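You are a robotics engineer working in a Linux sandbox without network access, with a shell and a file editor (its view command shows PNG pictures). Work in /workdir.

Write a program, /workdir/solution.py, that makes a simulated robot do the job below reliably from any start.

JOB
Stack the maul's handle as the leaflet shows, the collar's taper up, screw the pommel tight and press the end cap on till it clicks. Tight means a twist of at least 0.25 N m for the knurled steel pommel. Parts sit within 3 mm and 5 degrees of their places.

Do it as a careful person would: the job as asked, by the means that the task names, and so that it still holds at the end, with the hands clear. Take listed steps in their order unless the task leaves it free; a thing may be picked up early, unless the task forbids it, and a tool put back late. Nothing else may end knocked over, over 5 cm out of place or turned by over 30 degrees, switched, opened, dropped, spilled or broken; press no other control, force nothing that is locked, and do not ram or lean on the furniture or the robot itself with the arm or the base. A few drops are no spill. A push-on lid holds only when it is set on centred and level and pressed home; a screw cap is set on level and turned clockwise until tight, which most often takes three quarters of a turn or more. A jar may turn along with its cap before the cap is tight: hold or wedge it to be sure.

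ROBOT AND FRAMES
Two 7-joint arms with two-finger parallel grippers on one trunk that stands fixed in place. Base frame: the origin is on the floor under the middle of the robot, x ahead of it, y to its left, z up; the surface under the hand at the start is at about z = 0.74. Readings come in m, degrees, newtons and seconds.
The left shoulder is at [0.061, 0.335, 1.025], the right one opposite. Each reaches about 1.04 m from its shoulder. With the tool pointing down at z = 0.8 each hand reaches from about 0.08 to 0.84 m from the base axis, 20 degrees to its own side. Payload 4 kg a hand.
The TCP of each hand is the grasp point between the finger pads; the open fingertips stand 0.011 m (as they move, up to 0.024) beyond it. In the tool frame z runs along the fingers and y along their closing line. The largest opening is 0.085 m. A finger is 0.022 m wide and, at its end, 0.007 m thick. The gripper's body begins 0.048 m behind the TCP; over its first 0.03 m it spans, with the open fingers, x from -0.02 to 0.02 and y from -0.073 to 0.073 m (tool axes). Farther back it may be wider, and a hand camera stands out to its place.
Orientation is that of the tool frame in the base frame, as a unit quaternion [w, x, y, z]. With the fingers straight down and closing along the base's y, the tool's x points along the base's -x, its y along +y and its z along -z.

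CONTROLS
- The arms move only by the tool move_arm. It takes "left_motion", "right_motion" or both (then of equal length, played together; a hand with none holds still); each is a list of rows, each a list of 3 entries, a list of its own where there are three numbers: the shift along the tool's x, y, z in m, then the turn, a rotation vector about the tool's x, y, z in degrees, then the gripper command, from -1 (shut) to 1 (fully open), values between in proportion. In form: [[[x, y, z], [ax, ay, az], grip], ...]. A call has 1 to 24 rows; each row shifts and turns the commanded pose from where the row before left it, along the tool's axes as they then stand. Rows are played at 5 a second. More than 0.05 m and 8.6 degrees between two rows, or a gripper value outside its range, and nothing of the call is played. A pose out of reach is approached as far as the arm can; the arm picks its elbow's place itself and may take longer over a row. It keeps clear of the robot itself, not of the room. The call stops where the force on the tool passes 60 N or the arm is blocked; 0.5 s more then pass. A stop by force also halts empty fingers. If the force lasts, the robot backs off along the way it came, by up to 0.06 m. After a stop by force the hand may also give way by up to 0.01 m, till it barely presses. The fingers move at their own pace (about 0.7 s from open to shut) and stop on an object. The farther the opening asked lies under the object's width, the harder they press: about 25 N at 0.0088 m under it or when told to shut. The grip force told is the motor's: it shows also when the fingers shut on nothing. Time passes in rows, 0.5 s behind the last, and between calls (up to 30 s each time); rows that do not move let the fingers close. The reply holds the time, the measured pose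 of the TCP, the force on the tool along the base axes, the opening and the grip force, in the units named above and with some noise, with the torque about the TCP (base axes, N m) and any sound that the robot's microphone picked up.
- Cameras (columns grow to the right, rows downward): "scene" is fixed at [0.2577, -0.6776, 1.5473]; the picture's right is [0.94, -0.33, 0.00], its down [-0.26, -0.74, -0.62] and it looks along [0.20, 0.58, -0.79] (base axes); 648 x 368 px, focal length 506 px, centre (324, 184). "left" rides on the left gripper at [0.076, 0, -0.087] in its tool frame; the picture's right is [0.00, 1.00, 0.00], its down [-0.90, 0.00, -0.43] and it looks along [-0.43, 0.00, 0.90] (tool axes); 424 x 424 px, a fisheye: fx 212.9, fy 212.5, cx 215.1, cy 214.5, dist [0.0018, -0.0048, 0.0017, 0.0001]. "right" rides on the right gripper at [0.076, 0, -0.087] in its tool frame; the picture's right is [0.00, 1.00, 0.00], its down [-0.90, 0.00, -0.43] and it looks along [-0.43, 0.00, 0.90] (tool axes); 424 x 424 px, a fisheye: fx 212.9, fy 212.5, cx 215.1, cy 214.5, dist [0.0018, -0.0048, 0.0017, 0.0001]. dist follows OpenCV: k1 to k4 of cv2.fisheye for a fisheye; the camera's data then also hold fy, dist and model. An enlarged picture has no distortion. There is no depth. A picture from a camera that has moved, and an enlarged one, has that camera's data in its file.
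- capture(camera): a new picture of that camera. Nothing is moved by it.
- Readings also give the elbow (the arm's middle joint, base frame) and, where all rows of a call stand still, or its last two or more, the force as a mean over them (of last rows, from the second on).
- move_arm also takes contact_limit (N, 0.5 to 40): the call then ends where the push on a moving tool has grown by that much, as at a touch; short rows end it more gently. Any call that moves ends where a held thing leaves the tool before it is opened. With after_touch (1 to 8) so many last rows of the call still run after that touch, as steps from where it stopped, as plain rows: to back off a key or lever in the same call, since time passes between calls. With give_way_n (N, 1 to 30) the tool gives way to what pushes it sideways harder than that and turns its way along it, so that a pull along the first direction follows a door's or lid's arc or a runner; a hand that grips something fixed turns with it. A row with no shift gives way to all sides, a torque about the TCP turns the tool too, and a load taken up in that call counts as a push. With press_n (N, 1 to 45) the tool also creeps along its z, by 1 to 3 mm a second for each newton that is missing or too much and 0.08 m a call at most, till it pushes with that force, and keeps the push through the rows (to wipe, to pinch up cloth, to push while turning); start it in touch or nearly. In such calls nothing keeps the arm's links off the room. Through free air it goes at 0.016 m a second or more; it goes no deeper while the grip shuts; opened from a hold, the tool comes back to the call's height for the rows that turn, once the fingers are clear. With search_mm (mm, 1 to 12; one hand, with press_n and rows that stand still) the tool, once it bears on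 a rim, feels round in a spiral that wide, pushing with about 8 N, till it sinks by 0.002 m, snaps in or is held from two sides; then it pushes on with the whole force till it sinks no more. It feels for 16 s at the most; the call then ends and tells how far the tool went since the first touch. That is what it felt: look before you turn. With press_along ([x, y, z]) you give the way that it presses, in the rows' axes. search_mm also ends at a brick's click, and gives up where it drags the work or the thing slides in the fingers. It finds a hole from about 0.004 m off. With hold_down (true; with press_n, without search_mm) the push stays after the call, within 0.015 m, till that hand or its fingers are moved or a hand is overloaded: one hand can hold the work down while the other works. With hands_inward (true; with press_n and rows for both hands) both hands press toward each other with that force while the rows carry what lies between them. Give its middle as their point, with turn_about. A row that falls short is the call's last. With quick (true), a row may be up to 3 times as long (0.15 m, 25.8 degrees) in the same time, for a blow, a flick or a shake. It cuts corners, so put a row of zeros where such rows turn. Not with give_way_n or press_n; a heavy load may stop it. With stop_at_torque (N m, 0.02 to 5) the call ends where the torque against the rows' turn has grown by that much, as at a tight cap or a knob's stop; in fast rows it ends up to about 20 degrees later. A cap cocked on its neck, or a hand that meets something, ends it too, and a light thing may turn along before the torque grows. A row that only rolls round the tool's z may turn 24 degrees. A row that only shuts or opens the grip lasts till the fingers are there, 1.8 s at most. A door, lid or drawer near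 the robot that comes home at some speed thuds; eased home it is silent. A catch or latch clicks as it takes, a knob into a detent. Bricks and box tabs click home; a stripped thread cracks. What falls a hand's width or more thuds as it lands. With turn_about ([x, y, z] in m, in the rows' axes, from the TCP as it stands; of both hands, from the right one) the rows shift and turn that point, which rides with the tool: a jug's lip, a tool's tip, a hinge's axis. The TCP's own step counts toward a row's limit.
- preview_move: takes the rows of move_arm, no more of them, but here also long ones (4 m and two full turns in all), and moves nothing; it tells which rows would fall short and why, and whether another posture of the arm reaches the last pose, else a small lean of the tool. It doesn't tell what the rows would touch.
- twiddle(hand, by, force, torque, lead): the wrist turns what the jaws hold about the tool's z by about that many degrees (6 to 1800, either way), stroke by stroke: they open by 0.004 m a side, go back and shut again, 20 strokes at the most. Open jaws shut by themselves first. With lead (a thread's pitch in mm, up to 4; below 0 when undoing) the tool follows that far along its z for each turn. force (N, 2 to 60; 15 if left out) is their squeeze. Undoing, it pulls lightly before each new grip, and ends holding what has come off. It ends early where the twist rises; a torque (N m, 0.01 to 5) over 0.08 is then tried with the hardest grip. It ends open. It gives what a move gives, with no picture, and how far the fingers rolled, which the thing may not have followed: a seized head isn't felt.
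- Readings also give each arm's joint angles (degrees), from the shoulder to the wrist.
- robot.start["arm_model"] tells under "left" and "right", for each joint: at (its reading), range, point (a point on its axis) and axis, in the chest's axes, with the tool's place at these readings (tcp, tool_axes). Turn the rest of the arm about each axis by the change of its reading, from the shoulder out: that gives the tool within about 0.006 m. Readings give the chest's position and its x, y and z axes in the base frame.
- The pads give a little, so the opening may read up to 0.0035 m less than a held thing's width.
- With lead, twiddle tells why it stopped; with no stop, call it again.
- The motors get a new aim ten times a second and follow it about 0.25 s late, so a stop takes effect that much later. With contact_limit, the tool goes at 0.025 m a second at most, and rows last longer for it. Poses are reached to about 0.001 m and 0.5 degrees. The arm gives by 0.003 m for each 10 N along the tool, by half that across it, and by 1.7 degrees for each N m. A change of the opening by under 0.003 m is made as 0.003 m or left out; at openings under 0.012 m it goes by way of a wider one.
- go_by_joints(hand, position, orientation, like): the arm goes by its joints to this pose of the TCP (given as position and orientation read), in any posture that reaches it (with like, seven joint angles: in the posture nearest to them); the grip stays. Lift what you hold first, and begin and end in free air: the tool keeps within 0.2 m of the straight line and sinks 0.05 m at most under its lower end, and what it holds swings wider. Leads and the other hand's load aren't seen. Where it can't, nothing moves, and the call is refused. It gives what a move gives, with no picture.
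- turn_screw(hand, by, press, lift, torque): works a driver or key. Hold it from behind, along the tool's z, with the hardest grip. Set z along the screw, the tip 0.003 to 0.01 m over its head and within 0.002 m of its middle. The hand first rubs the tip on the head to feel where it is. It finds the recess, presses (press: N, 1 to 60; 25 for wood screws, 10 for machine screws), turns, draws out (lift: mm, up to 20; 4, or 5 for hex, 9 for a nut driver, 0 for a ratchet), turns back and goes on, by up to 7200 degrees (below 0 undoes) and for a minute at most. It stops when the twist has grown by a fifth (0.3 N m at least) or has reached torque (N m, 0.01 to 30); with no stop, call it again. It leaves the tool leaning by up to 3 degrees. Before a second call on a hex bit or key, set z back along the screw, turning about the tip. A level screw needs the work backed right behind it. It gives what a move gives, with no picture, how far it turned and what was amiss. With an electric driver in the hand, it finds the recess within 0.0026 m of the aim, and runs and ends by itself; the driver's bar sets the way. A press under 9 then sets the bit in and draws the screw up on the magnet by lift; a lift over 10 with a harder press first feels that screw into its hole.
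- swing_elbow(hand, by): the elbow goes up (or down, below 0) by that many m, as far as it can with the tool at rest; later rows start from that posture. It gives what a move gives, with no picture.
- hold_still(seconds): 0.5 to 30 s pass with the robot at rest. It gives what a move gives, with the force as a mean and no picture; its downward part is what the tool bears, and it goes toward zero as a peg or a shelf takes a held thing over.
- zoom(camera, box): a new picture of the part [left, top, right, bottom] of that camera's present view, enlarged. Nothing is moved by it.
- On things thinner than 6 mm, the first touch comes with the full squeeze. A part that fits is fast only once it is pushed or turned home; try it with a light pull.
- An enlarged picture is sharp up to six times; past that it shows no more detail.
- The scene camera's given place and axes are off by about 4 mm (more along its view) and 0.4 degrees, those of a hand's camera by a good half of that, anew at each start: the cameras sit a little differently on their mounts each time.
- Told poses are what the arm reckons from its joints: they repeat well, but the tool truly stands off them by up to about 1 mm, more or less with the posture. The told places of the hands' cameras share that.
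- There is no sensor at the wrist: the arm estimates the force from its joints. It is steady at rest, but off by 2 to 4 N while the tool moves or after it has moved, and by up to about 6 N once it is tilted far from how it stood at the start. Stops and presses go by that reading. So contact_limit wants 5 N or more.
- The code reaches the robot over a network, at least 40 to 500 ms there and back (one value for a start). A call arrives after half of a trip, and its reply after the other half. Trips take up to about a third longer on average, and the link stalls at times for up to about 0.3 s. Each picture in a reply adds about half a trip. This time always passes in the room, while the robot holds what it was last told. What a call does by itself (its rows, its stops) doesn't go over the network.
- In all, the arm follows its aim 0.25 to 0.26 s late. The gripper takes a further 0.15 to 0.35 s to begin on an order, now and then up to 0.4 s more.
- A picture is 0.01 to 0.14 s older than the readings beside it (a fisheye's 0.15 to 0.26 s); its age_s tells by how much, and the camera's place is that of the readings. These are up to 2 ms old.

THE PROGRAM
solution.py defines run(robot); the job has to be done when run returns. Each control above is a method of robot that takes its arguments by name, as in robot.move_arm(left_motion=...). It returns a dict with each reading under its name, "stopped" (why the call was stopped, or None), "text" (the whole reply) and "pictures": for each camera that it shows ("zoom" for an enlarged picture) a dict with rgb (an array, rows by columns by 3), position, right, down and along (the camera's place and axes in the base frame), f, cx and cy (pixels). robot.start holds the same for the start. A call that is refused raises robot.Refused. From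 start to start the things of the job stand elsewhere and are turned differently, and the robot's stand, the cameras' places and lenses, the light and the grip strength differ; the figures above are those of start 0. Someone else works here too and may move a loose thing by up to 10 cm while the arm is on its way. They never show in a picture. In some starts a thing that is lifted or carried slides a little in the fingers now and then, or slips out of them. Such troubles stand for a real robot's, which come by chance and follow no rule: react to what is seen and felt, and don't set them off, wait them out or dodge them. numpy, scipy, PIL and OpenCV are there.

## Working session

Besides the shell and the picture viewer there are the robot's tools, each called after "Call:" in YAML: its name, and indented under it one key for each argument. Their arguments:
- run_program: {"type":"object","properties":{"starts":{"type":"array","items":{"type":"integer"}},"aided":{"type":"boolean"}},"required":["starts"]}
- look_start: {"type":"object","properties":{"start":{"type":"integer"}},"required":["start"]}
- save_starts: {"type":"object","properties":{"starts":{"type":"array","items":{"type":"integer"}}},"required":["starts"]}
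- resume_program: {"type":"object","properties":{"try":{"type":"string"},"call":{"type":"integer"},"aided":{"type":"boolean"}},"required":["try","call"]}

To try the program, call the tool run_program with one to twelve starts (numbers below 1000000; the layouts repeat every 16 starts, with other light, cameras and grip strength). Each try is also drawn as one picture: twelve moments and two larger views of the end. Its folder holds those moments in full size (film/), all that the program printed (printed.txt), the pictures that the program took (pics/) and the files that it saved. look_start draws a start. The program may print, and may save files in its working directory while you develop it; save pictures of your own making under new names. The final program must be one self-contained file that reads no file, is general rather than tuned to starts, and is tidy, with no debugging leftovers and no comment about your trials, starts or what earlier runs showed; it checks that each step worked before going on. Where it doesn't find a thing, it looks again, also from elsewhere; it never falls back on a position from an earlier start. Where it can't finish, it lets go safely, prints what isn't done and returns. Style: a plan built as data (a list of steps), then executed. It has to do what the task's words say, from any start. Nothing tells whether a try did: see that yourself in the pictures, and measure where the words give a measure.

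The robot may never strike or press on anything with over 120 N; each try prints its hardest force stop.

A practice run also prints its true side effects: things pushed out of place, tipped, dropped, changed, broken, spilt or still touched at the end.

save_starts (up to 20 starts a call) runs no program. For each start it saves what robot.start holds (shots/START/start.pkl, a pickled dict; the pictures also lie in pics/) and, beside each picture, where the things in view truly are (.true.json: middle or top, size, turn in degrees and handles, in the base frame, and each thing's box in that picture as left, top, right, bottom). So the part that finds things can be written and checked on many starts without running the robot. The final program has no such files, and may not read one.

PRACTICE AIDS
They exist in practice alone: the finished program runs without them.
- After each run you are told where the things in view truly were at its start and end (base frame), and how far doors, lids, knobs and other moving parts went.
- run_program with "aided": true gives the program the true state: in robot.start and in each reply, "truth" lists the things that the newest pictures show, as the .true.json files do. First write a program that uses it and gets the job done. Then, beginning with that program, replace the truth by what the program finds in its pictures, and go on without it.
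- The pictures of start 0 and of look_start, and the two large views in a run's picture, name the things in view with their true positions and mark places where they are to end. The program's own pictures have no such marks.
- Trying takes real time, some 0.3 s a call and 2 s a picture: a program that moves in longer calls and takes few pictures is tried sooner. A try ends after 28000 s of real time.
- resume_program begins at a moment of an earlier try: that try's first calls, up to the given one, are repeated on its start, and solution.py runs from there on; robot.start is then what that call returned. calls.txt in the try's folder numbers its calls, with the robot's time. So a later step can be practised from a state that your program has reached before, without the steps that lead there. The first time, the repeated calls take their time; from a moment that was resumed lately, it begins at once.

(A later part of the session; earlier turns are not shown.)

```bash
cd /workdir && cat src/60_bench.py src/80_plan.py dev/footer.py
```

```text
# ---------------------------------------------------------------- the bench

@dataclass
class Grasp:
    """How to take a part; a direct grasp can go on to the tang without a new grip."""
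    arm: Arm
    position: np.ndarray
    yaw: float
    lean: np.ndarray
    opening: float
    direct: bool


class Bench:
    """What is known of the things on the table, and where there is room among them."""

    def __init__(self):
        self.board = None
        self.foot = None
        self.stacked = []
        self.parts = []
        self.pegs = []

    def on_maul(self, height):
        return self.foot + height * UP

    @property
    def stack_height(self):
        return HEAD_HEIGHT + sum(SHAPES[kind].height for kind in self.stacked if kind != "cap")

    def maul_frame(self):
        """Points that a picture of the whole maul has to take in."""
        return np.vstack([circle(self.foot, 0.042), circle(self.on_maul(TANG_HEIGHT), 0.022)])

    def behind_maul(self, point, eye):
        return any(apart(point + (eye - point) * (self.foot[2] + height - point[2]) / (eye[2] - point[2]), self.foot)
                   < (HEAD_RADIUS if height < HEAD_HEIGHT else 0.017)
                   for height in np.arange(0.01, min(self.stack_height, eye[2] - self.foot[2]), 0.01))

    def tall_things(self):
        """Balls (x, y, z, radius) that fill the maul and line the front of the leaflet behind the board."""
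        radii = [(height, HEAD_RADIUS) for height in np.arange(0.0, 0.065, 0.008)]
        radii += [(height, 0.019 if height < self.stack_height else 0.005) for height in np.arange(0.07, 0.2, 0.008)]
        balls = [[*self.on_maul(height), radius] for height, radius in radii]
        balls += [[*self.board.place(BOARD_HALF[0] + 0.065 + 0.4 * rise, y) + rise * UP, 0.02]
                  for rise in np.arange(0.0, 0.26, 0.025) for y in np.arange(-0.45, 0.46, 0.025)]
        return np.array(balls)

    def low_things(self, besides):
        """Balls that fill the pegs and the loose parts other than the given one."""
        balls = [[*part.centre, part.shape.radius] for part in self.parts if part is not besides]
        balls += [[*peg, 0.005] for peg in self.pegs if apart(peg, besides.centre) > besides.shape.radius]
        return np.array(balls).reshape(-1, 4)

    def fingertip_aim(self, part):
        """Where the middle between the fingertips belongs to take the part."""
        depth, out = self.board.edge(part.centre)
        underside = part.centre[2] - part.shape.height / 2
        aim, floor = part.centre, BOARD_Z
        if depth < -0.0055 and underside < BOARD_Z - 0.003:
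            aim, floor = aim + max(0.0, depth + 0.0135) * out, TABLE_Z
        gap = 0.0015 if part.shape.height > 0.005 else 0.0
        return at_height(aim, max(floor + gap, underside - 0.003 - part.shape.radius * np.hypot(*part.axis[:2])))

    def best_grasp(self, part, arms, like=None):
        """The roomiest grasp of the part, upright and by an arm that also reaches the tang if possible.

        With like, only grasps near that one are weighed."""
        aim, width = self.fingertip_aim(part), 2 * part.shape.radius
        opening = width + (0.012 if part.shape.height > 0.005 else 0.008)
        balls = np.vstack([self.tall_things(), self.low_things(part)])
        if aim[2] < BOARD_Z - MM:
            points, ways = self.board.rim(count=150)
            balls = np.vstack([balls, np.c_[points - 0.004 * (ways + UP), np.full(len(points), 0.004)]])
        balls = balls[np.hypot(*(balls[:, :2] - aim[:2]).T) < 0.2]
        best, best_worth = None, -math.inf
        for arm, pitch, swing in product(arms, (0, 15, -15, 30, -30), range(-135, 136, 5)):
            yaw, lean = arm.middle_yaw(aim) + swing, np.array([0.0, pitch, 0.0])
            if like and (pitch != like.lean[1] or abs(yaw - like.yaw) > 18):
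                continue
            axes = tool_axes(yaw, lean)
            position = aim - tip_length(width) * axes[:, 2] + 0.011 * abs(axes[2, 0]) * UP
            if not arm.reaches(position + 0.01 * UP, axes[:, 2]):
                continue
            way_in = [arm.within_reach(position + rise * UP, axes[:, 2]) for rise in (0.0, 0.06, 0.12, 0.17)]
            room = min(hand_clearance(point, axes, width, opening, balls) if len(balls) else 1.0 for point in way_in)
            direct = pitch == 0 and tilt_of(part.axis) < 6 and arm.reaches(self.on_maul(TRAVEL_Z - BOARD_Z))
            askew = math.degrees(math.asin(abs(axes[:, 1] @ part.axis)))
            worth = (min(room, 0.008) / MM + 4 * direct - 0.5 * askew - 0.08 * abs(pitch) - 0.004 * abs(swing)
                     - 2 * apart(aim, arm.shoulder) - 0.4 * arm.parked + min(room, 0.03) * 30)
            if room > -0.002 and askew < 15 and worth > best_worth:
                best, best_worth = Grasp(arm, position, yaw, lean, opening, direct), worth
        return best

    def free_spot(self, part, carrier, arms):
        """A clear place on the board near the carrier's hand, from which an arm can take the part to the tang."""
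        takers = [arm for arm in arms if arm.reaches(self.on_maul(TRAVEL_Z - BOARD_Z))]
        balls, pointing = self.low_things(part), carrier.axes[:, 2]
        spots = [self.board.place(x, y) for x in np.arange(-0.13, 0.115, 0.01) for y in np.arange(-0.32, 0.325, 0.01)]
        spots = [spot for spot in spots if apart(spot, self.foot) > 0.135
                 and carrier.reaches(at_height(spot, HOVER_Z), pointing)
                 and any(arm.reaches(at_height(spot, HOVER_Z + 0.03)) for arm in takers)]
        if not spots:
            raise Unfinished("there is no free place on the board within reach")
        return max(spots, key=lambda spot: (np.hypot(*(balls[:, :2] - spot[:2]).T) - balls[:, 3]).min(initial=0.045)
                   - 0.04 * apart(spot, carrier.position))


# ---------------------------------------------------------------- the plan

@dataclass
class Step:
    name: str
    action: Callable
    arguments: tuple = ()


PLAN = [
    Step("bring the arms into posture", Job.take_postures),
    Step("find the board", Job.find_the_board),
    Step("find the maul", Job.find_the_maul),
    *[Step(f"calibrate the {side} camera", Job.calibrate, (side,)) for side in ("right", "left")],
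    Step("measure the board", Job.find_the_board),
    Step("find the parts", Job.find_the_parts),
    Step("stand the maul safely", Job.steady_the_maul),
    *[Step(f"stack part {number} ({kind})", Job.stack, (kind,)) for number, kind in enumerate(HANDLE, 1)],
    Step("set the pommel on", Job.start_pommel),
    Step("screw the pommel tight", Job.screw_pommel),
    Step("press the cap on", Job.press_cap),
    Step("take the hands away", Job.clear_hands),
]


def carry_out(job, step):
    """Does one step, mending setbacks and trying again."""
    for attempt in range(TRIES):
        try:
            if attempt:
                job.recover()
            return step.action(job, *step.arguments)
        except Setback as setback:
            print(f"{step.name}: {setback}")
    raise Unfinished(f"{TRIES} tries failed")


def run(robot):
    job = Job(robot)
    for number, step in enumerate(PLAN):
        try:
            carry_out(job, step)
        except (Unfinished, robot.Refused) as trouble:
            print(f"Stopped at '{step.name}': {trouble}")
            print("Not done:", "; ".join(step.name for step in PLAN[number:]))
            job.give_up()
            return
    print("The maul is assembled.")


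# ---- dev only
import pickle as _pk, time as _tm, traceback as _tb
_LOG=open('log.txt','w'); _DATA=[]; _ST={'truth':[], 'job':None,'ey':(0,0)}
def _L(*a): 
    j=_ST['job']; _LOG.write('%6.1f '%(j.arms[0].readings['clock'] if j else 0)+' '.join(str(x) for x in a)+'\n'); _LOG.flush()
def _r(v,k=1000,n=1): return np.round(np.asarray(v,float)*k,n).tolist()
def _near(p,name=''):
    u=[t for t in _ST['truth'] if 'centre' in t and name in t['name'] and 'board' not in t['name']]
    return min(u,key=lambda t:np.linalg.norm(t['centre']-p)) if u else None
def _vs(p,name=''):
    t=_near(p,name); return '' if t is None else 'true %s err %s tilt %s'%(t['name'].replace(' leather washer',''),_r(p-t['centre']),t['tilt'])
class _Rob:
    def __init__(s,r): s._r=r; s.start=r.start; s.Refused=r.Refused
    def __getattr__(s,n):
        def f(**k):
            try: r=getattr(s._r,n)(**k)
            except s._r.Refused as e: _L('REFUSED',n,e); raise
            if 'right_elbow' in r: _ST['ey']=(min(_ST['ey'][0],r['right_elbow'][1]),max(_ST['ey'][1],r['left_elbow'][1]))
            if n in('zoom','capture'):
                _ST['truth']=r.get('truth',[]); pic=dict(list(r['pictures'].values())[0]); pic['rgb']=cv2.imencode('.png',pic['rgb'])[1]
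                j=_ST['job']; a=[a for a in j.arms if a.side==k['camera']][0]
                tag='/'.join(f.name for f in _tb.extract_stack()[-5:-2])
                _DATA.append(dict(tag=tag,arm=a.side,pic=pic,pose=(a.position,a.axes),opening=a.opening,truth=_ST['truth'],clock=a.readings['clock'],corr=a.correction.copy(),grey=a.grey.copy(),stacked=list(j.bench.stacked),foot=j.bench.foot,board=j.bench.board and (j.bench.board.centre,j.bench.board.yaw),held=j.held and (j.held.part.kind,j.held.offset,j.held.axis)))
            elif n=='preview_move': _L('  preview',r['text'][:200])
            elif r.get('stopped') or r.get('heard') or n!='move_arm':
                h=k.get('hand') or ('left' if 'left_motion' in k else 'right')
                _L('  ',n,h,str(r.get('stopped'))[:70],r.get('heard',''),'z',r[h+'_position'][2],'F',r[h+'_ft_force'],'o',r[h+'_opening'],*([r[h+'_joint angles'],r.get('fingers rolled','')] if n!='move_arm' else []))
            return r
        return f
def _wrap(o,n,after):
    g=o if isinstance(o,dict) else None; f=g[n] if g is not None else getattr(o,n)
    def w(*a,**k):
        r=f(*a,**k); after(r,*a,**k); return r
    if g is not None: g[n]=w
    else: setattr(o,n,w)
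_wrap(globals(),'identify',lambda r,v,spot,small,*a:_L('  #%d id'%(len(_DATA)-1),r and (r.kind,round(tilt_of(r.axis)),{k:round(float(x),2) for k,x in r.votes.items()}),'small'*small,_r(spot[:2],n=0),_vs(r.centre if r else spot)))
_wrap(globals(),'camera_correction',lambda r,*a:_L('  calib',_r(r[0][:3]),_r(r[0][3:],1,2),_r(r[1])))
_wrap(globals(),'find_board',lambda r,*a:_L('  board',r and (_r(r.centre),r.yaw)))
_wrap(Job,'fit_maul',lambda r,*a,**k:_L('  #%d maul'%(len(_DATA)-1),round(r[2],2),'tilt',round(tilt_of(r[1]),1),_r(r[0]),_vs(r[0],'head')))
_wrap(Job,'choose',lambda r,*a:_L('  choose',r[0].kind,_r(r[0].centre),r[1].arm.side,round(r[1].yaw),r[1].lean[1],r[1].direct))
_wrap(Job,'pick',lambda r,j,k:_L('  picked',k,j.held.arm.opening,_r(j.held.offset)))
_wrap(Job,'line_up',lambda r,j:_L('  lined',_r(j.held.offset),round(tilt_of(-j.held.axis),1),'miss',_r((j.held.centre-r)[:2])))
_wrap(Job,'lower_to',lambda r,j,z,**k:_L('  lowered',_r(z),_r(r),j.held.arm.readings[j.held.arm.side+'_ft_force']))
_wrap(Job,'shown_at',lambda r,j,v,k,e,t:_L('  #%d shown'%(len(_DATA)-1),k,r,(lambda f:(round(f[2],2),round(tilt_of(f[1]),1),_r((v.on_level(f[0],e[2])-e)[:2])))(v.fit(SHAPES[k],e,UP,0.002,0.0005,0.2)),_vs(e,k)))
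_carry=carry_out
def carry_out(job,step):
    _ST['job']=job; _L('STEP',step.name); return _carry(job,step)
_print=print
def print(*a): _L('PRINT',*a); _print(*[str(x)[:110] for x in a])
_run=run
def run(robot):
    try: _run(_Rob(robot))
    finally:
        _L('elbows',_ST['ey'],'board',_r(_ST['job'].bench.board.centre[:2]),'cpu',_tm.process_time(),'pics',len(_DATA)); _pk.dump(_DATA,open('data.pkl','wb'))
```

```bash
cd /workdir && cat src/70_job.py
```

```text
# ---------------------------------------------------------------- the job

@dataclass
class Held:
    """A part in a hand, with its centre and axis in the tool's axes."""
    arm: Arm
    part: Part
    offset: np.ndarray
    axis: np.ndarray
    opening: float

    @property
    def centre(self):
        return self.arm.position + self.arm.axes @ self.offset

    @property
    def present(self):
        return abs(self.arm.opening - 2 * self.part.shape.radius) < 0.0035


class Job:
    """The steps of the assembly. Each checks its outcome and raises Setback if it has to be tried again."""

    def __init__(self, robot):
        readings = dict(robot.start)
        self.arms = [Arm(robot, side, readings) for side in ("left", "right")]
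        self.bench = Bench()
        self.held = None
        self.holder = None
        self.released = None

    # ------------------------------------------------------------ getting about

    def use(self, arm):
        """Gets the other arm out of this one's way."""
        for other in self.arms:
            if other is not arm and other is not self.holder:
                other.park()
        return arm

    def nearest_arm(self, point):
        """The arm that is best placed to work above the point."""
        return min(self.arms, key=lambda arm: abs(apart(point, arm.shoulder) - 0.4) + 0.08 * arm.parked)

    def fly(self, arm, position, yaw, lean=np.zeros(3), precision=0.005):
        """Takes the hand to a pose by way of a height that clears the tang."""
        top = max(TRAVEL_Z, position[2])
        via = [at_height(arm.position, max(TRAVEL_Z, min(top, arm.position[2]))), at_height(position, top)]
        self.use(arm).move(position, yaw, lean, via, precision)

    def carry_low(self, goal):
        """Moves the held part level toward the goal, as far as the way is clear, so that it can't fall far."""
        arm, balls = self.held.arm, self.bench.tall_things()
        start = end = arm.position
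        for point in np.linspace(start, at_height(goal, start[2]), 30):
            if hand_clearance(point, arm.axes, 0.0, self.held.opening, balls) < 0.03 or not arm.reaches(point):
                break
            end = point
        if apart(start, end) > 0.02:
            arm.move(end)

    # ------------------------------------------------------------ looking

    def overlook(self, spot, swing=0.0):
        """Puts a hand's camera high above the spot."""
        arm = self.nearest_arm(spot)
        yaw = arm.rest_yaw + swing * arm.sign
        self.fly(arm, at_height(spot + 0.04 * heading(yaw), SURVEY_Z), yaw)
        return arm

    def tiles(self, offsets):
        """Places along the board, beginning on the side of the arm that is out."""
        side = next((arm.sign for arm in self.arms if not arm.parked), 1)
        return [self.bench.board.place(0.0, side * offset) for offset in offsets]

    def scan(self, spot, margin=0.1, swing=0.0):
        """Renews what is known of the parts and pegs round the spot, up to the margin beside the board."""
        bench, half = self.bench, np.array([0.17 + min(margin, 0.1), 0.15])
        arm = self.overlook(spot, swing)
        wide = arm.look(spot + circle(0 * UP, 1.0) * [0.22, 0.18, 0.0])

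        def on_bench(point):
            depth = bench.board.edge(point)[0]
            return depth > -0.025 or depth > -margin and greenness_of(wide.colour(circle(point, 0.026)) - arm.grey) > 0.12

        def found(radii, least):
            return [point for point in round_things(wide, spot, half + 0.02, BOARD_Z + 0.009, radii, least)
                    if on_bench(point) and not bench.behind_maul(point, wide.eye)]

        def elsewhere(point):
            return (np.abs(point - spot)[:2] > half).any() or not wide.shows(wide.project(point), 15)

        rings = found((13, 20), 0.55)
        spots = [(point, True) for point in found((7, 11), 0.72)] + [(point, False) for point in rings]
        bench.pegs = [peg for peg in bench.pegs if elsewhere(peg)]
        bench.pegs += [peg for peg in found((3, 5), 0.5) if bench.board.edge(peg)[0] > 0.01
                       and warmth_of(wide.colour(circle(peg, 0.002)) - arm.grey) > 0.15]
        bench.parts = [part for part in bench.parts
                       if elsewhere(part.centre) or any(apart(part.centre, point) < 0.01 for point, _ in spots)]
        view = None
        for point, small in sorted(spots, key=lambda entry: entry[1]):
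            known = next((part for part in bench.parts if apart(part.centre, point) < part.shape.radius + 0.006), None)
            if elsewhere(point) or known and (known.sure or small):
                continue
            if not (view and view.shows(view.project(circle(point, 0.034))).all()):
                view = arm.look(circle(point, 0.04))
            self.note(identify(view, point, small, bench.board, arm.grey, known), known)

    def note(self, part, instead_of):
        if part:
            self.bench.parts = [other for other in self.bench.parts if other is not instead_of] + [part]

    def missing(self):
        """The kinds that are still to go on the maul but are not known to lie on the bench."""
        wanted = Counter(HANDLE + ("pommel", "cap")) - Counter(self.bench.stacked)
        return wanted - Counter(part.kind for part in self.bench.parts)

    def survey(self, wanted):
        """Looks over the bench, from ever other places and ever wider, until the wanted kinds are all seen."""
        for margin, swing, offsets in ((0.04, 0, (0.29, 0.09, -0.09, -0.29)),
                                       (0.12, 70, (0.42, 0.2, 0.0, -0.2, -0.42)),
                                       (0.25, 140, (0.5, 0.3, 0.1, -0.1, -0.3, -0.5))):
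            for spot in self.tiles(offsets):
                if not set(wanted) & set(self.missing()):
                    return True
                self.scan(spot, margin, swing)
        return not set(wanted) & set(self.missing())

    def fit_maul(self, view, reach=0.006, height_slack=0.001):
        """The maul's centre, axis and agreement in the view, near where it was last seen."""
        shape = maul_shape(self.bench.stacked)
        return view.fit(shape, self.bench.on_maul(shape.height / 2), UP, reach, height_slack, 0.4)

    def sight_maul(self, view, least=0.45):
        """Renews the maul's place from the view and gives the tang's tip."""
        centre, axis, agreement = self.fit_maul(view)
        if agreement < least or tilt_of(axis) > 2:
            raise Setback("the maul is not where it was")
        tip = centre + axis * TANG_HEIGHT / 2
        self.bench.foot = at_height(tip, self.bench.foot[2])
        return at_height(tip, self.bench.foot[2] + TANG_HEIGHT)

    def above_maul(self, arm, swing=0.0, z=TRAVEL_Z):
        position = at_height(self.bench.foot, z)
        self.fly(arm, position, arm.easy_yaw(position, arm.yaw) if not swing else arm.middle_yaw(position) + swing)
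        return arm.look(self.bench.maul_frame())

    def on_stack(self, view, kind):
        """Whether the view shows a part of that kind lying level on top of the stack, round the tang."""
        shape, bench = SHAPES[kind], self.bench
        self.sight_maul(view)
        expected = bench.on_maul(bench.stack_height + shape.height / 2)
        return self.shown_at(view, kind, expected, 0.0016)

    def shown_at(self, view, kind, expected, tolerance):
        shape = SHAPES[kind]
        centre, axis, agreement = view.fit(shape, expected, UP, 0.002, 0.0005, 0.2)
        face = circle(centre + axis * shape.height / 2, 0.7 * shape.radius)
        arm = min(self.arms, key=lambda arm: np.linalg.norm(arm.position - view.eye))
        kinds = kinds_by_colour(view, face, circle(self.bench.foot, 0.045), arm.grey)
        return kind in kinds and agreement > 0.35 and apart(view.on_level(centre, expected[2]), expected) < tolerance

    # ------------------------------------------------------------ setting out

    def take_postures(self):
        waiting = [arm for arm in self.arms if not arm.take_posture()]
        for arm in waiting:
            if not arm.take_posture():
                arm.park()

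    def find_the_board(self):
        for x, y in ((0.45, 0.28), (0.40, 0.22), (0.52, 0.36)):
            for arm in self.arms:
                arm.move(np.array([x, y * arm.sign, 1.10]), arm.rest_yaw, np.zeros(3))
            views = [arm.look() for arm in self.arms]
            board = find_board(views)
            if board:
                self.bench.board = board
                for arm, view in zip(self.arms, views):
                    points = [board.place(across, along * arm.sign) for across, along
                              in product(np.linspace(-0.15, 0.15, 9), np.linspace(0.1, 0.34, 9))]
                    arm.grey = view.colour(np.array(points))
                return
        raise Unfinished("the board is nowhere to be seen")

    def find_the_maul(self):
        bench = self.bench
        near = [] if bench.foot is None else [bench.foot]
        for swing, offsets in ((0, (0.1, -0.1, -0.3, 0.3)), (70, (0.0, 0.2, 0.42, -0.2, -0.42))):
            for spot in near + self.tiles(offsets):
                arm = self.overlook(spot, swing)
                wide = arm.look(spot + circle(0 * UP, 1.0) * [0.22, 0.18, 0.0])
                tops = round_things(wide, spot, (0.26, 0.2), BOARD_Z + HEAD_HEIGHT - 0.003, (25, 32), 0.5)
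                for top in [top for top in tops if bench.board.edge(top)[0] > -0.1][:3]:
                    bench.foot = at_height(top, bench.board.level(top))
                    if bench.board.edge(top)[0] > -0.015:
                        bench.foot[2] = BOARD_Z
                    centre, _, agreement = self.fit_maul(arm.look(bench.maul_frame()), 0.016, 0.004)
                    if agreement > 0.5:
                        bench.foot = at_height(centre, bench.foot[2])
                        return
        raise Unfinished("the maul is nowhere to be seen standing")

    def calibrate(self, side):
        """Finds how a hand's camera sits on its mount, by looking at the maul with the wrist turned three ways."""
        arm = next(arm for arm in self.arms if arm.side == side)
        arm.correction, sightings = np.zeros(6), []
        for swing in (-90, 1, 90):
            view = self.above_maul(arm, swing * arm.sign)
            centre, axis, agreement = self.fit_maul(view, 0.012, 0.004)
            if agreement > 0.45:
                sightings.append((view, centre, axis))
        if len(sightings) < 2:
            raise Setback("the maul is not where it was")
        correction, misfit = camera_correction(sightings, self.bench.foot[2] + TANG_HEIGHT / 2)
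        if misfit > 0.002:
            raise Setback("the looks at the maul disagree")
        arm.correction = correction
        self.sight_maul(arm.look(self.bench.maul_frame()))

    def find_the_parts(self):
        if not self.survey(HANDLE + ("pommel", "cap")):
            print("Not seen yet:", ", ".join(self.missing()))

    def steady_the_maul(self):
        """Sets the maul a little farther onto the board if it stands so near the edge that it could topple."""
        bench = self.bench
        depth, out = bench.board.edge(bench.foot)
        if not -0.04 < depth < 0.022:
            return
        balls = np.array([[*part.centre, part.shape.radius] for part in bench.parts]
                         + [[*peg, -0.025] for peg in bench.pegs]).reshape(-1, 4)
        spots = [bench.foot + (depth - inward) * out + aside * np.cross(UP, out)
                 for inward, aside in product((0.026, 0.032), np.linspace(-0.03, 0.03, 7))]
        spot = max(spots, key=lambda spot: (np.hypot(*(balls[:, :2] - spot[:2]).T) - balls[:, 3]).min(initial=0.06)
                   - 0.1 * apart(spot, bench.foot))
        arm = self.nearest_arm(bench.foot)
        arm.set_opening(0.03)
        swing = (bearing(out) - arm.middle_yaw(bench.foot) + 90) % 180 - 90
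        tip = self.sight_maul(self.above_maul(arm, swing or 1))
        grip, lift = tip - 0.012 * UP, BOARD_Z - bench.foot[2] + 0.005
        arm.move(tip + 0.03 * UP, precision=0.0004)
        if not arm.feel(grip):
            raise Setback("the fingers met the tang")
        arm.work_fingers(0.0)
        try:
            arm.move(at_height(spot, grip[2] + lift), via=[grip + lift * UP])
        finally:
            arm.feel(at_height(arm.position, grip[2] + lift - 0.0055), limit=12, step=0.002)
            arm.work_fingers(0.03)
            bench.foot = at_height(arm.position, BOARD_Z)
        self.sight_maul(self.above_maul(arm))
        if bench.board.edge(bench.foot)[0] < 0.015:
            raise Setback("the maul still stands at the edge")

    # ------------------------------------------------------------ taking parts

    def choose(self, kind):
        """A loose part of that kind and the way to grasp it."""
        for _ in range(2):
            parts = [part for part in self.bench.parts if part.kind == kind]
            for part in sorted(parts, key=lambda part: (not part.sure, apart(part.centre, self.bench.foot))):
                grasp = self.bench.best_grasp(part, self.arms)
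                if grasp:
                    return part, grasp
            if parts or not self.survey([kind]):
                break
        raise Unfinished(f"no {kind} can be found that the fingers can get at")

    def inspect(self, arm, part):
        """The part as it shows close up, or None if it is gone."""
        view, small = arm.look(circle(part.centre, 0.048)), part.kind == "cap"
        spots = round_things(view, part.centre, (0.02, 0.02), part.centre[2] + 0.003, (7, 11) if small else (12, 20), 0.4)
        for spot in spots[:1] + [part.centre + part.axis * part.shape.height / 3]:
            seen = identify(view, spot, small, self.bench.board, arm.grey, part)
            if seen:
                return seen
        return None

    def lose(self, part):
        """Forgets where the part was and looks for it round there."""
        self.bench.parts = [other for other in self.bench.parts if other is not part]
        self.scan(at_height(part.centre, BOARD_Z), margin=0.1)

    def pick(self, kind):
        """Lifts a part of that kind off the bench and tells whether it can go straight to the tang."""
        part, grasp = self.choose(kind)
        arm = grasp.arm
        arm.set_opening(grasp.opening)
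        self.fly(arm, at_height(grasp.position, grasp.position[2] + HOVER_Z - 0.778), grasp.yaw, grasp.lean)
        seen = self.inspect(arm, part)
        if not seen:
            self.lose(part)
            raise Setback(f"the {kind} is not where it was")
        self.note(seen, part)
        better = self.bench.best_grasp(seen, [arm], like=grasp)
        if seen.kind != kind or not better or apart(seen.centre, part.centre) > 0.012:
            raise Setback(f"the {kind} lies otherwise than it seemed")
        grasp, part = better, seen
        arm.move(grasp.position + 0.018 * UP, grasp.yaw, grasp.lean, precision=0.0004)
        if not arm.feel(grasp.position) and arm.position[2] > grasp.position[2] + part.shape.height / 2 + MM:
            self.lose(part)
            raise Setback(f"the fingers met something over the {kind}")
        arm.work_fingers(0.0)
        offset = arm.axes.T @ (part.centre - arm.position) * [1, 0, 1]
        held = Held(arm, part, offset, arm.axes.T @ part.axis, grasp.opening)
        if not held.present:
            arm.work_fingers(grasp.opening)
            self.lose(part)
            raise Setback(f"the fingers missed the {kind}")
        self.held = held
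        self.bench.parts.remove(part)
        arm.move(at_height(arm.position, arm.position[2] + BOARD_Z + 0.04 - part.centre[2]))
        return grasp.direct

    def set_down(self):
        """Lays the held part on a free place of the board."""
        held, bench = self.held, self.bench
        arm, shape = held.arm, held.part.shape
        spot = bench.free_spot(held.part, arm, self.arms)
        axis = arm.axes @ held.axis
        underside = held.centre[2] - shape.height / 2 * axis[2] - shape.radius * np.hypot(*axis[:2])
        fingertip = (arm.position + tip_length(arm.opening) * arm.axes[:, 2])[2] - 0.011 * abs(arm.axes[2, 0])
        goal = at_height(spot - arm.axes @ held.offset, arm.position[2] + BOARD_Z + MM - min(underside, fingertip))
        if arm.position[2] < HOVER_Z:
            self.carry_low(goal)
        if apart(arm.position, goal) > 0.02 or arm.position[2] > HOVER_Z:
            self.fly(arm, goal + 0.02 * UP, arm.yaw, arm.lean)
        else:
            arm.move(goal + 0.02 * UP, via=[at_height(goal, arm.position[2])])
        arm.feel(goal)
        arm.work_fingers(held.opening)
        self.held = None
        held.part.centre, held.part.axis = spot + shape.height / 2 * UP, UP
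        arm.rise(HOVER_Z)
        seen = self.inspect(arm, held.part)
        self.note(seen, None)
        if not seen:
            self.lose(held.part)

    def fetch(self, kind):
        """Gets a part of that kind level into a hand that reaches the tang."""
        while not self.held:
            if not self.pick(kind):
                self.set_down()
                raise Setback(f"the {kind} needed a new grip")

    # ------------------------------------------------------------ assembling

    def line_up(self):
        """Brings the held part level and centred just above the tang's tip, which it gives."""
        held, bench = self.held, self.bench
        arm, shape = held.arm, held.part.shape
        if arm.position[2] < HOVER_Z:
            self.carry_low(bench.foot)
        position = bench.on_maul(TANG_HEIGHT + 0.073)
        self.fly(arm, position, arm.easy_yaw(position, arm.yaw))
        for swing in (50, -50, None):
            if not held.present:
                raise Setback(f"the {held.part.kind} has left the fingers")
            view = arm.look(np.vstack([bench.maul_frame(), circle(held.centre, shape.radius + 0.009)]))
            centre, axis, agreement = view.fit(shape, held.centre, arm.axes @ held.axis, 0.005, 0.0015, 4)
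            if agreement > 0.35 and self.fit_maul(view)[2] > 0.45 or swing is None:
                break
            arm.move(position, arm.middle_yaw(position) + swing)
        tip = self.sight_maul(view)
        if agreement > 0.35:
            held.offset, held.axis = arm.axes.T @ (centre - arm.position) * [1, 0, 1], arm.axes.T @ axis
        if agreement <= 0.35 or tilt_of(axis) > 12 or abs(held.offset[0]) > 0.008:
            self.set_down()
            raise Setback(f"the {held.part.kind} has shifted in the fingers")
        pitch = math.degrees(math.atan2(-held.axis[0], -held.axis[2]))
        lean = np.array([0.0, -pitch if abs(pitch) > 1.5 else 0.0, 0.0])
        goal = tip + (shape.height / 2 + 0.005) * UP - tool_axes(arm.yaw, lean) @ held.offset
        arm.move(goal, lean=lean, precision=0.0003)
        return tip

    def lower_to(self, z, **manner):
        """Lowers the held part until its underside is at that height or it is stopped; gives the height reached."""
        held = self.held
        half = held.part.shape.height / 2
        held.arm.feel(held.arm.position + (z + half - held.centre[2]) * UP, **manner)
        if not held.present:
            raise Setback(f"the {held.part.kind} has left the fingers")
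        return held.centre[2] - half

    def let_go(self):
        """Opens the fingers on the tang, having made sure that the maul is still under them."""
        held = self.held
        self.sight_maul(held.arm.look(self.bench.maul_frame()), least=0.3)
        held.arm.work_fingers(held.opening)
        self.held, self.released = None, held.part.kind
        return held.arm

    def confirm(self, arm, kind, check):
        """Makes sure that the released part sits on the maul, by looks from several sides or else by its absence."""
        if any(check(self.above_maul(arm, swing)) for swing in (0, 70, -70)):
            self.released = None
            self.bench.stacked.append(kind)
            return
        self.released = None
        if self.survey([kind]):
            raise Setback(f"the {kind} has not stayed on the tang")
        raise Unfinished(f"the {kind} doesn't sit in its place")

    def stack(self, kind):
        bench = self.bench
        arm = self.nearest_arm(bench.foot)
        if not self.released:
            self.fetch(kind)
            tip = self.line_up()
            if self.lower_to(tip[2] - 0.016, step=0.004) > tip[2] - 0.012:
                raise Setback(f"the {kind} doesn't go onto the tang")
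            palm_limit = tip[2] - 0.044 + self.held.centre[2] - self.held.arm.position[2] - SHAPES[kind].height / 2
            self.lower_to(max(palm_limit, bench.foot[2] + bench.stack_height + 0.0025), step=0.01)
            arm = self.let_go()
        self.confirm(arm, kind, lambda view: self.on_stack(view, kind))

    def start_pommel(self):
        bench = self.bench
        arm = self.nearest_arm(bench.foot)
        start = bench.stack_height + 0.0057
        if not self.released:
            self.fetch("pommel")
            self.line_up()
            if self.lower_to(bench.foot[2] + start - 0.001, step=0.003) > bench.foot[2] + start + 0.003:
                raise Setback("the pommel doesn't go onto the tang")
            arm = self.let_go()
        self.confirm(arm, "pommel", lambda view: self.sight_maul(view) is not None and self.shown_at(
            view, "pommel", bench.on_maul(start + SHAPES["pommel"].height / 2), 0.0016))

    def side_approach(self, arm):
        """Waypoints that bring the open hand beside the head, along the first way that the arm can take."""
        grip = self.bench.on_maul(0.053)
        for swing in (0, 15, -15, 30, -30, 45):
            yaw, lean = arm.rest_yaw + swing * arm.sign, np.array([0.0, 72.0, 0.0])
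            back = heading(yaw)
            waypoints = [(grip + 0.2 * back + 0.22 * UP, yaw, 0 * lean), (grip + 0.12 * back + 0.1 * UP, yaw, lean),
                         (grip + 0.09 * back, yaw, lean), (grip + 0.008 * back, yaw, lean)]
            if not all(arm.reaches(point, tool_axes(yaw, tilt)[:, 2]) for point, _, tilt in waypoints[1:]):
                continue
            rows = arm.rows(waypoints, step=0.15, degrees=20)
            if "every row is in reach" in arm.robot.preview_move(**{arm.side + "_motion": rows})["text"]:
                return waypoints
        return None

    def hold_head(self):
        """Grips the head from the side; by choice with the left arm, whose elbow has no wall beside it."""
        bench = self.bench
        for arm in self.arms if bench.foot[1] < 0.09 else self.arms[::-1]:
            self.use(arm).park()
            arm.set_opening(0.085)
            waypoints = self.side_approach(arm)
            if waypoints:
                break
        else:
            raise Unfinished("neither hand can hold the head")
        arm.move(*waypoints[0])
        self.holder = arm
        for waypoint in waypoints[1:3]:
            arm.move(*waypoint)
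        before = bench.foot
        self.sight_maul(arm.look(bench.maul_frame()), least=0.35)
        if not arm.feel(waypoints[3][0] + bench.foot - before, limit=8, step=0.01):
            raise Setback("the hand met something beside the head")
        arm.work_fingers(0.0)
        if abs(arm.opening - 2 * HEAD_RADIUS) > 0.004:
            raise Setback("the fingers missed the head")

    def release_head(self):
        arm, self.holder = self.holder, None
        arm.work_fingers(0.085)
        back = heading(arm.yaw)
        arm.move(arm.position + 0.09 * back)
        arm.move(arm.position + 0.03 * back + 0.1 * UP)
        arm.move(arm.position + 0.08 * back + 0.12 * UP, lean=np.zeros(3))
        arm.take_posture()

    def screw_pommel(self):
        bench, shape = self.bench, SHAPES["pommel"]
        self.hold_head()
        arm = next(arm for arm in self.arms if arm is not self.holder)
        arm.set_opening(0.05)
        self.sight_maul(self.above_maul(arm, 1), least=0.35)
        seat = bench.foot[2] + bench.stack_height - shape.height
        grip = at_height(bench.foot, seat + 0.007 + tip_length(2 * shape.radius))
        arm.move(grip + 0.025 * UP, precision=0.0003)
        if not arm.feel(grip):
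            raise Setback("the fingers met the pommel's top")
        for _ in range(5):
            reply = arm.call("twiddle", hand=arm.side, by=720, force=15, lead=THREAD_PITCH_MM, torque=0.35)
            if reply["stopped"]:
                break
        if "twist" not in str(reply["stopped"]):
            raise Setback("the pommel doesn't come tight")
        arm.call("twiddle", hand=arm.side, by=120, force=15, lead=THREAD_PITCH_MM, torque=0.45)
        arm.set_opening(arm.opening)
        arm.rise()
        arm.park()
        self.release_head()
        if not any(self.sight_maul(view) is not None
                   and self.shown_at(view, "pommel", at_height(bench.foot, seat + shape.height / 2), 0.0012)
                   for view in (self.above_maul(arm, swing) for swing in (1, 70, -70))):
            raise Setback("the pommel is not down on the stack")

    def press_cap(self):
        bench = self.bench
        self.fetch("cap")
        arm = self.held.arm
        seat = self.line_up()[2] - 0.0075
        arm.sounds.clear()
        reached = self.lower_to(seat + 0.001, step=0.002)
        if reached > seat + 0.004:
            raise Setback("the cap doesn't go onto the tang")
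        self.lower_to(seat - 0.009, limit=20, step=0.001)
        arm.work_fingers(self.held.opening)
        self.held = None
        for _ in range(3):
            if any("snap" in sound or "click" in sound for sound in arm.sounds):
                bench.stacked.append("cap")
                return
            top = at_height(bench.foot, seat + SHAPES["cap"].height + tip_length(0.0))
            arm.move(top + 0.012 * UP, lean=np.zeros(3), precision=0.0004)
            arm.work_fingers(0.0)
            arm.feel(top - 0.01 * UP, limit=30, step=0.001)
        raise Unfinished("the cap doesn't click")

    def clear_hands(self):
        for arm in self.arms:
            arm.park()

    # ------------------------------------------------------------ mending and giving up

    def recover(self):
        """After a setback: frees the hands of what they can't go on with and makes sure of the maul's place."""
        held = self.held
        if held and not held.present:
            self.held = None
            held.part.centre = held.centre
            held.arm.set_opening(held.opening)
            self.lose(held.part)
        if self.holder:
            for arm in self.arms:
                if arm is not self.holder:
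                    arm.park()
            self.release_head()

    def give_up(self):
        """Leaves whatever is held on the bench and takes the hands away."""
        for action in (self.recover, lambda: self.held and self.set_down(), self.clear_hands):
            try:
                action()
            except (Setback, Unfinished, self.arms[0].robot.Refused) as trouble:
                print("While letting go:", trouble)
```

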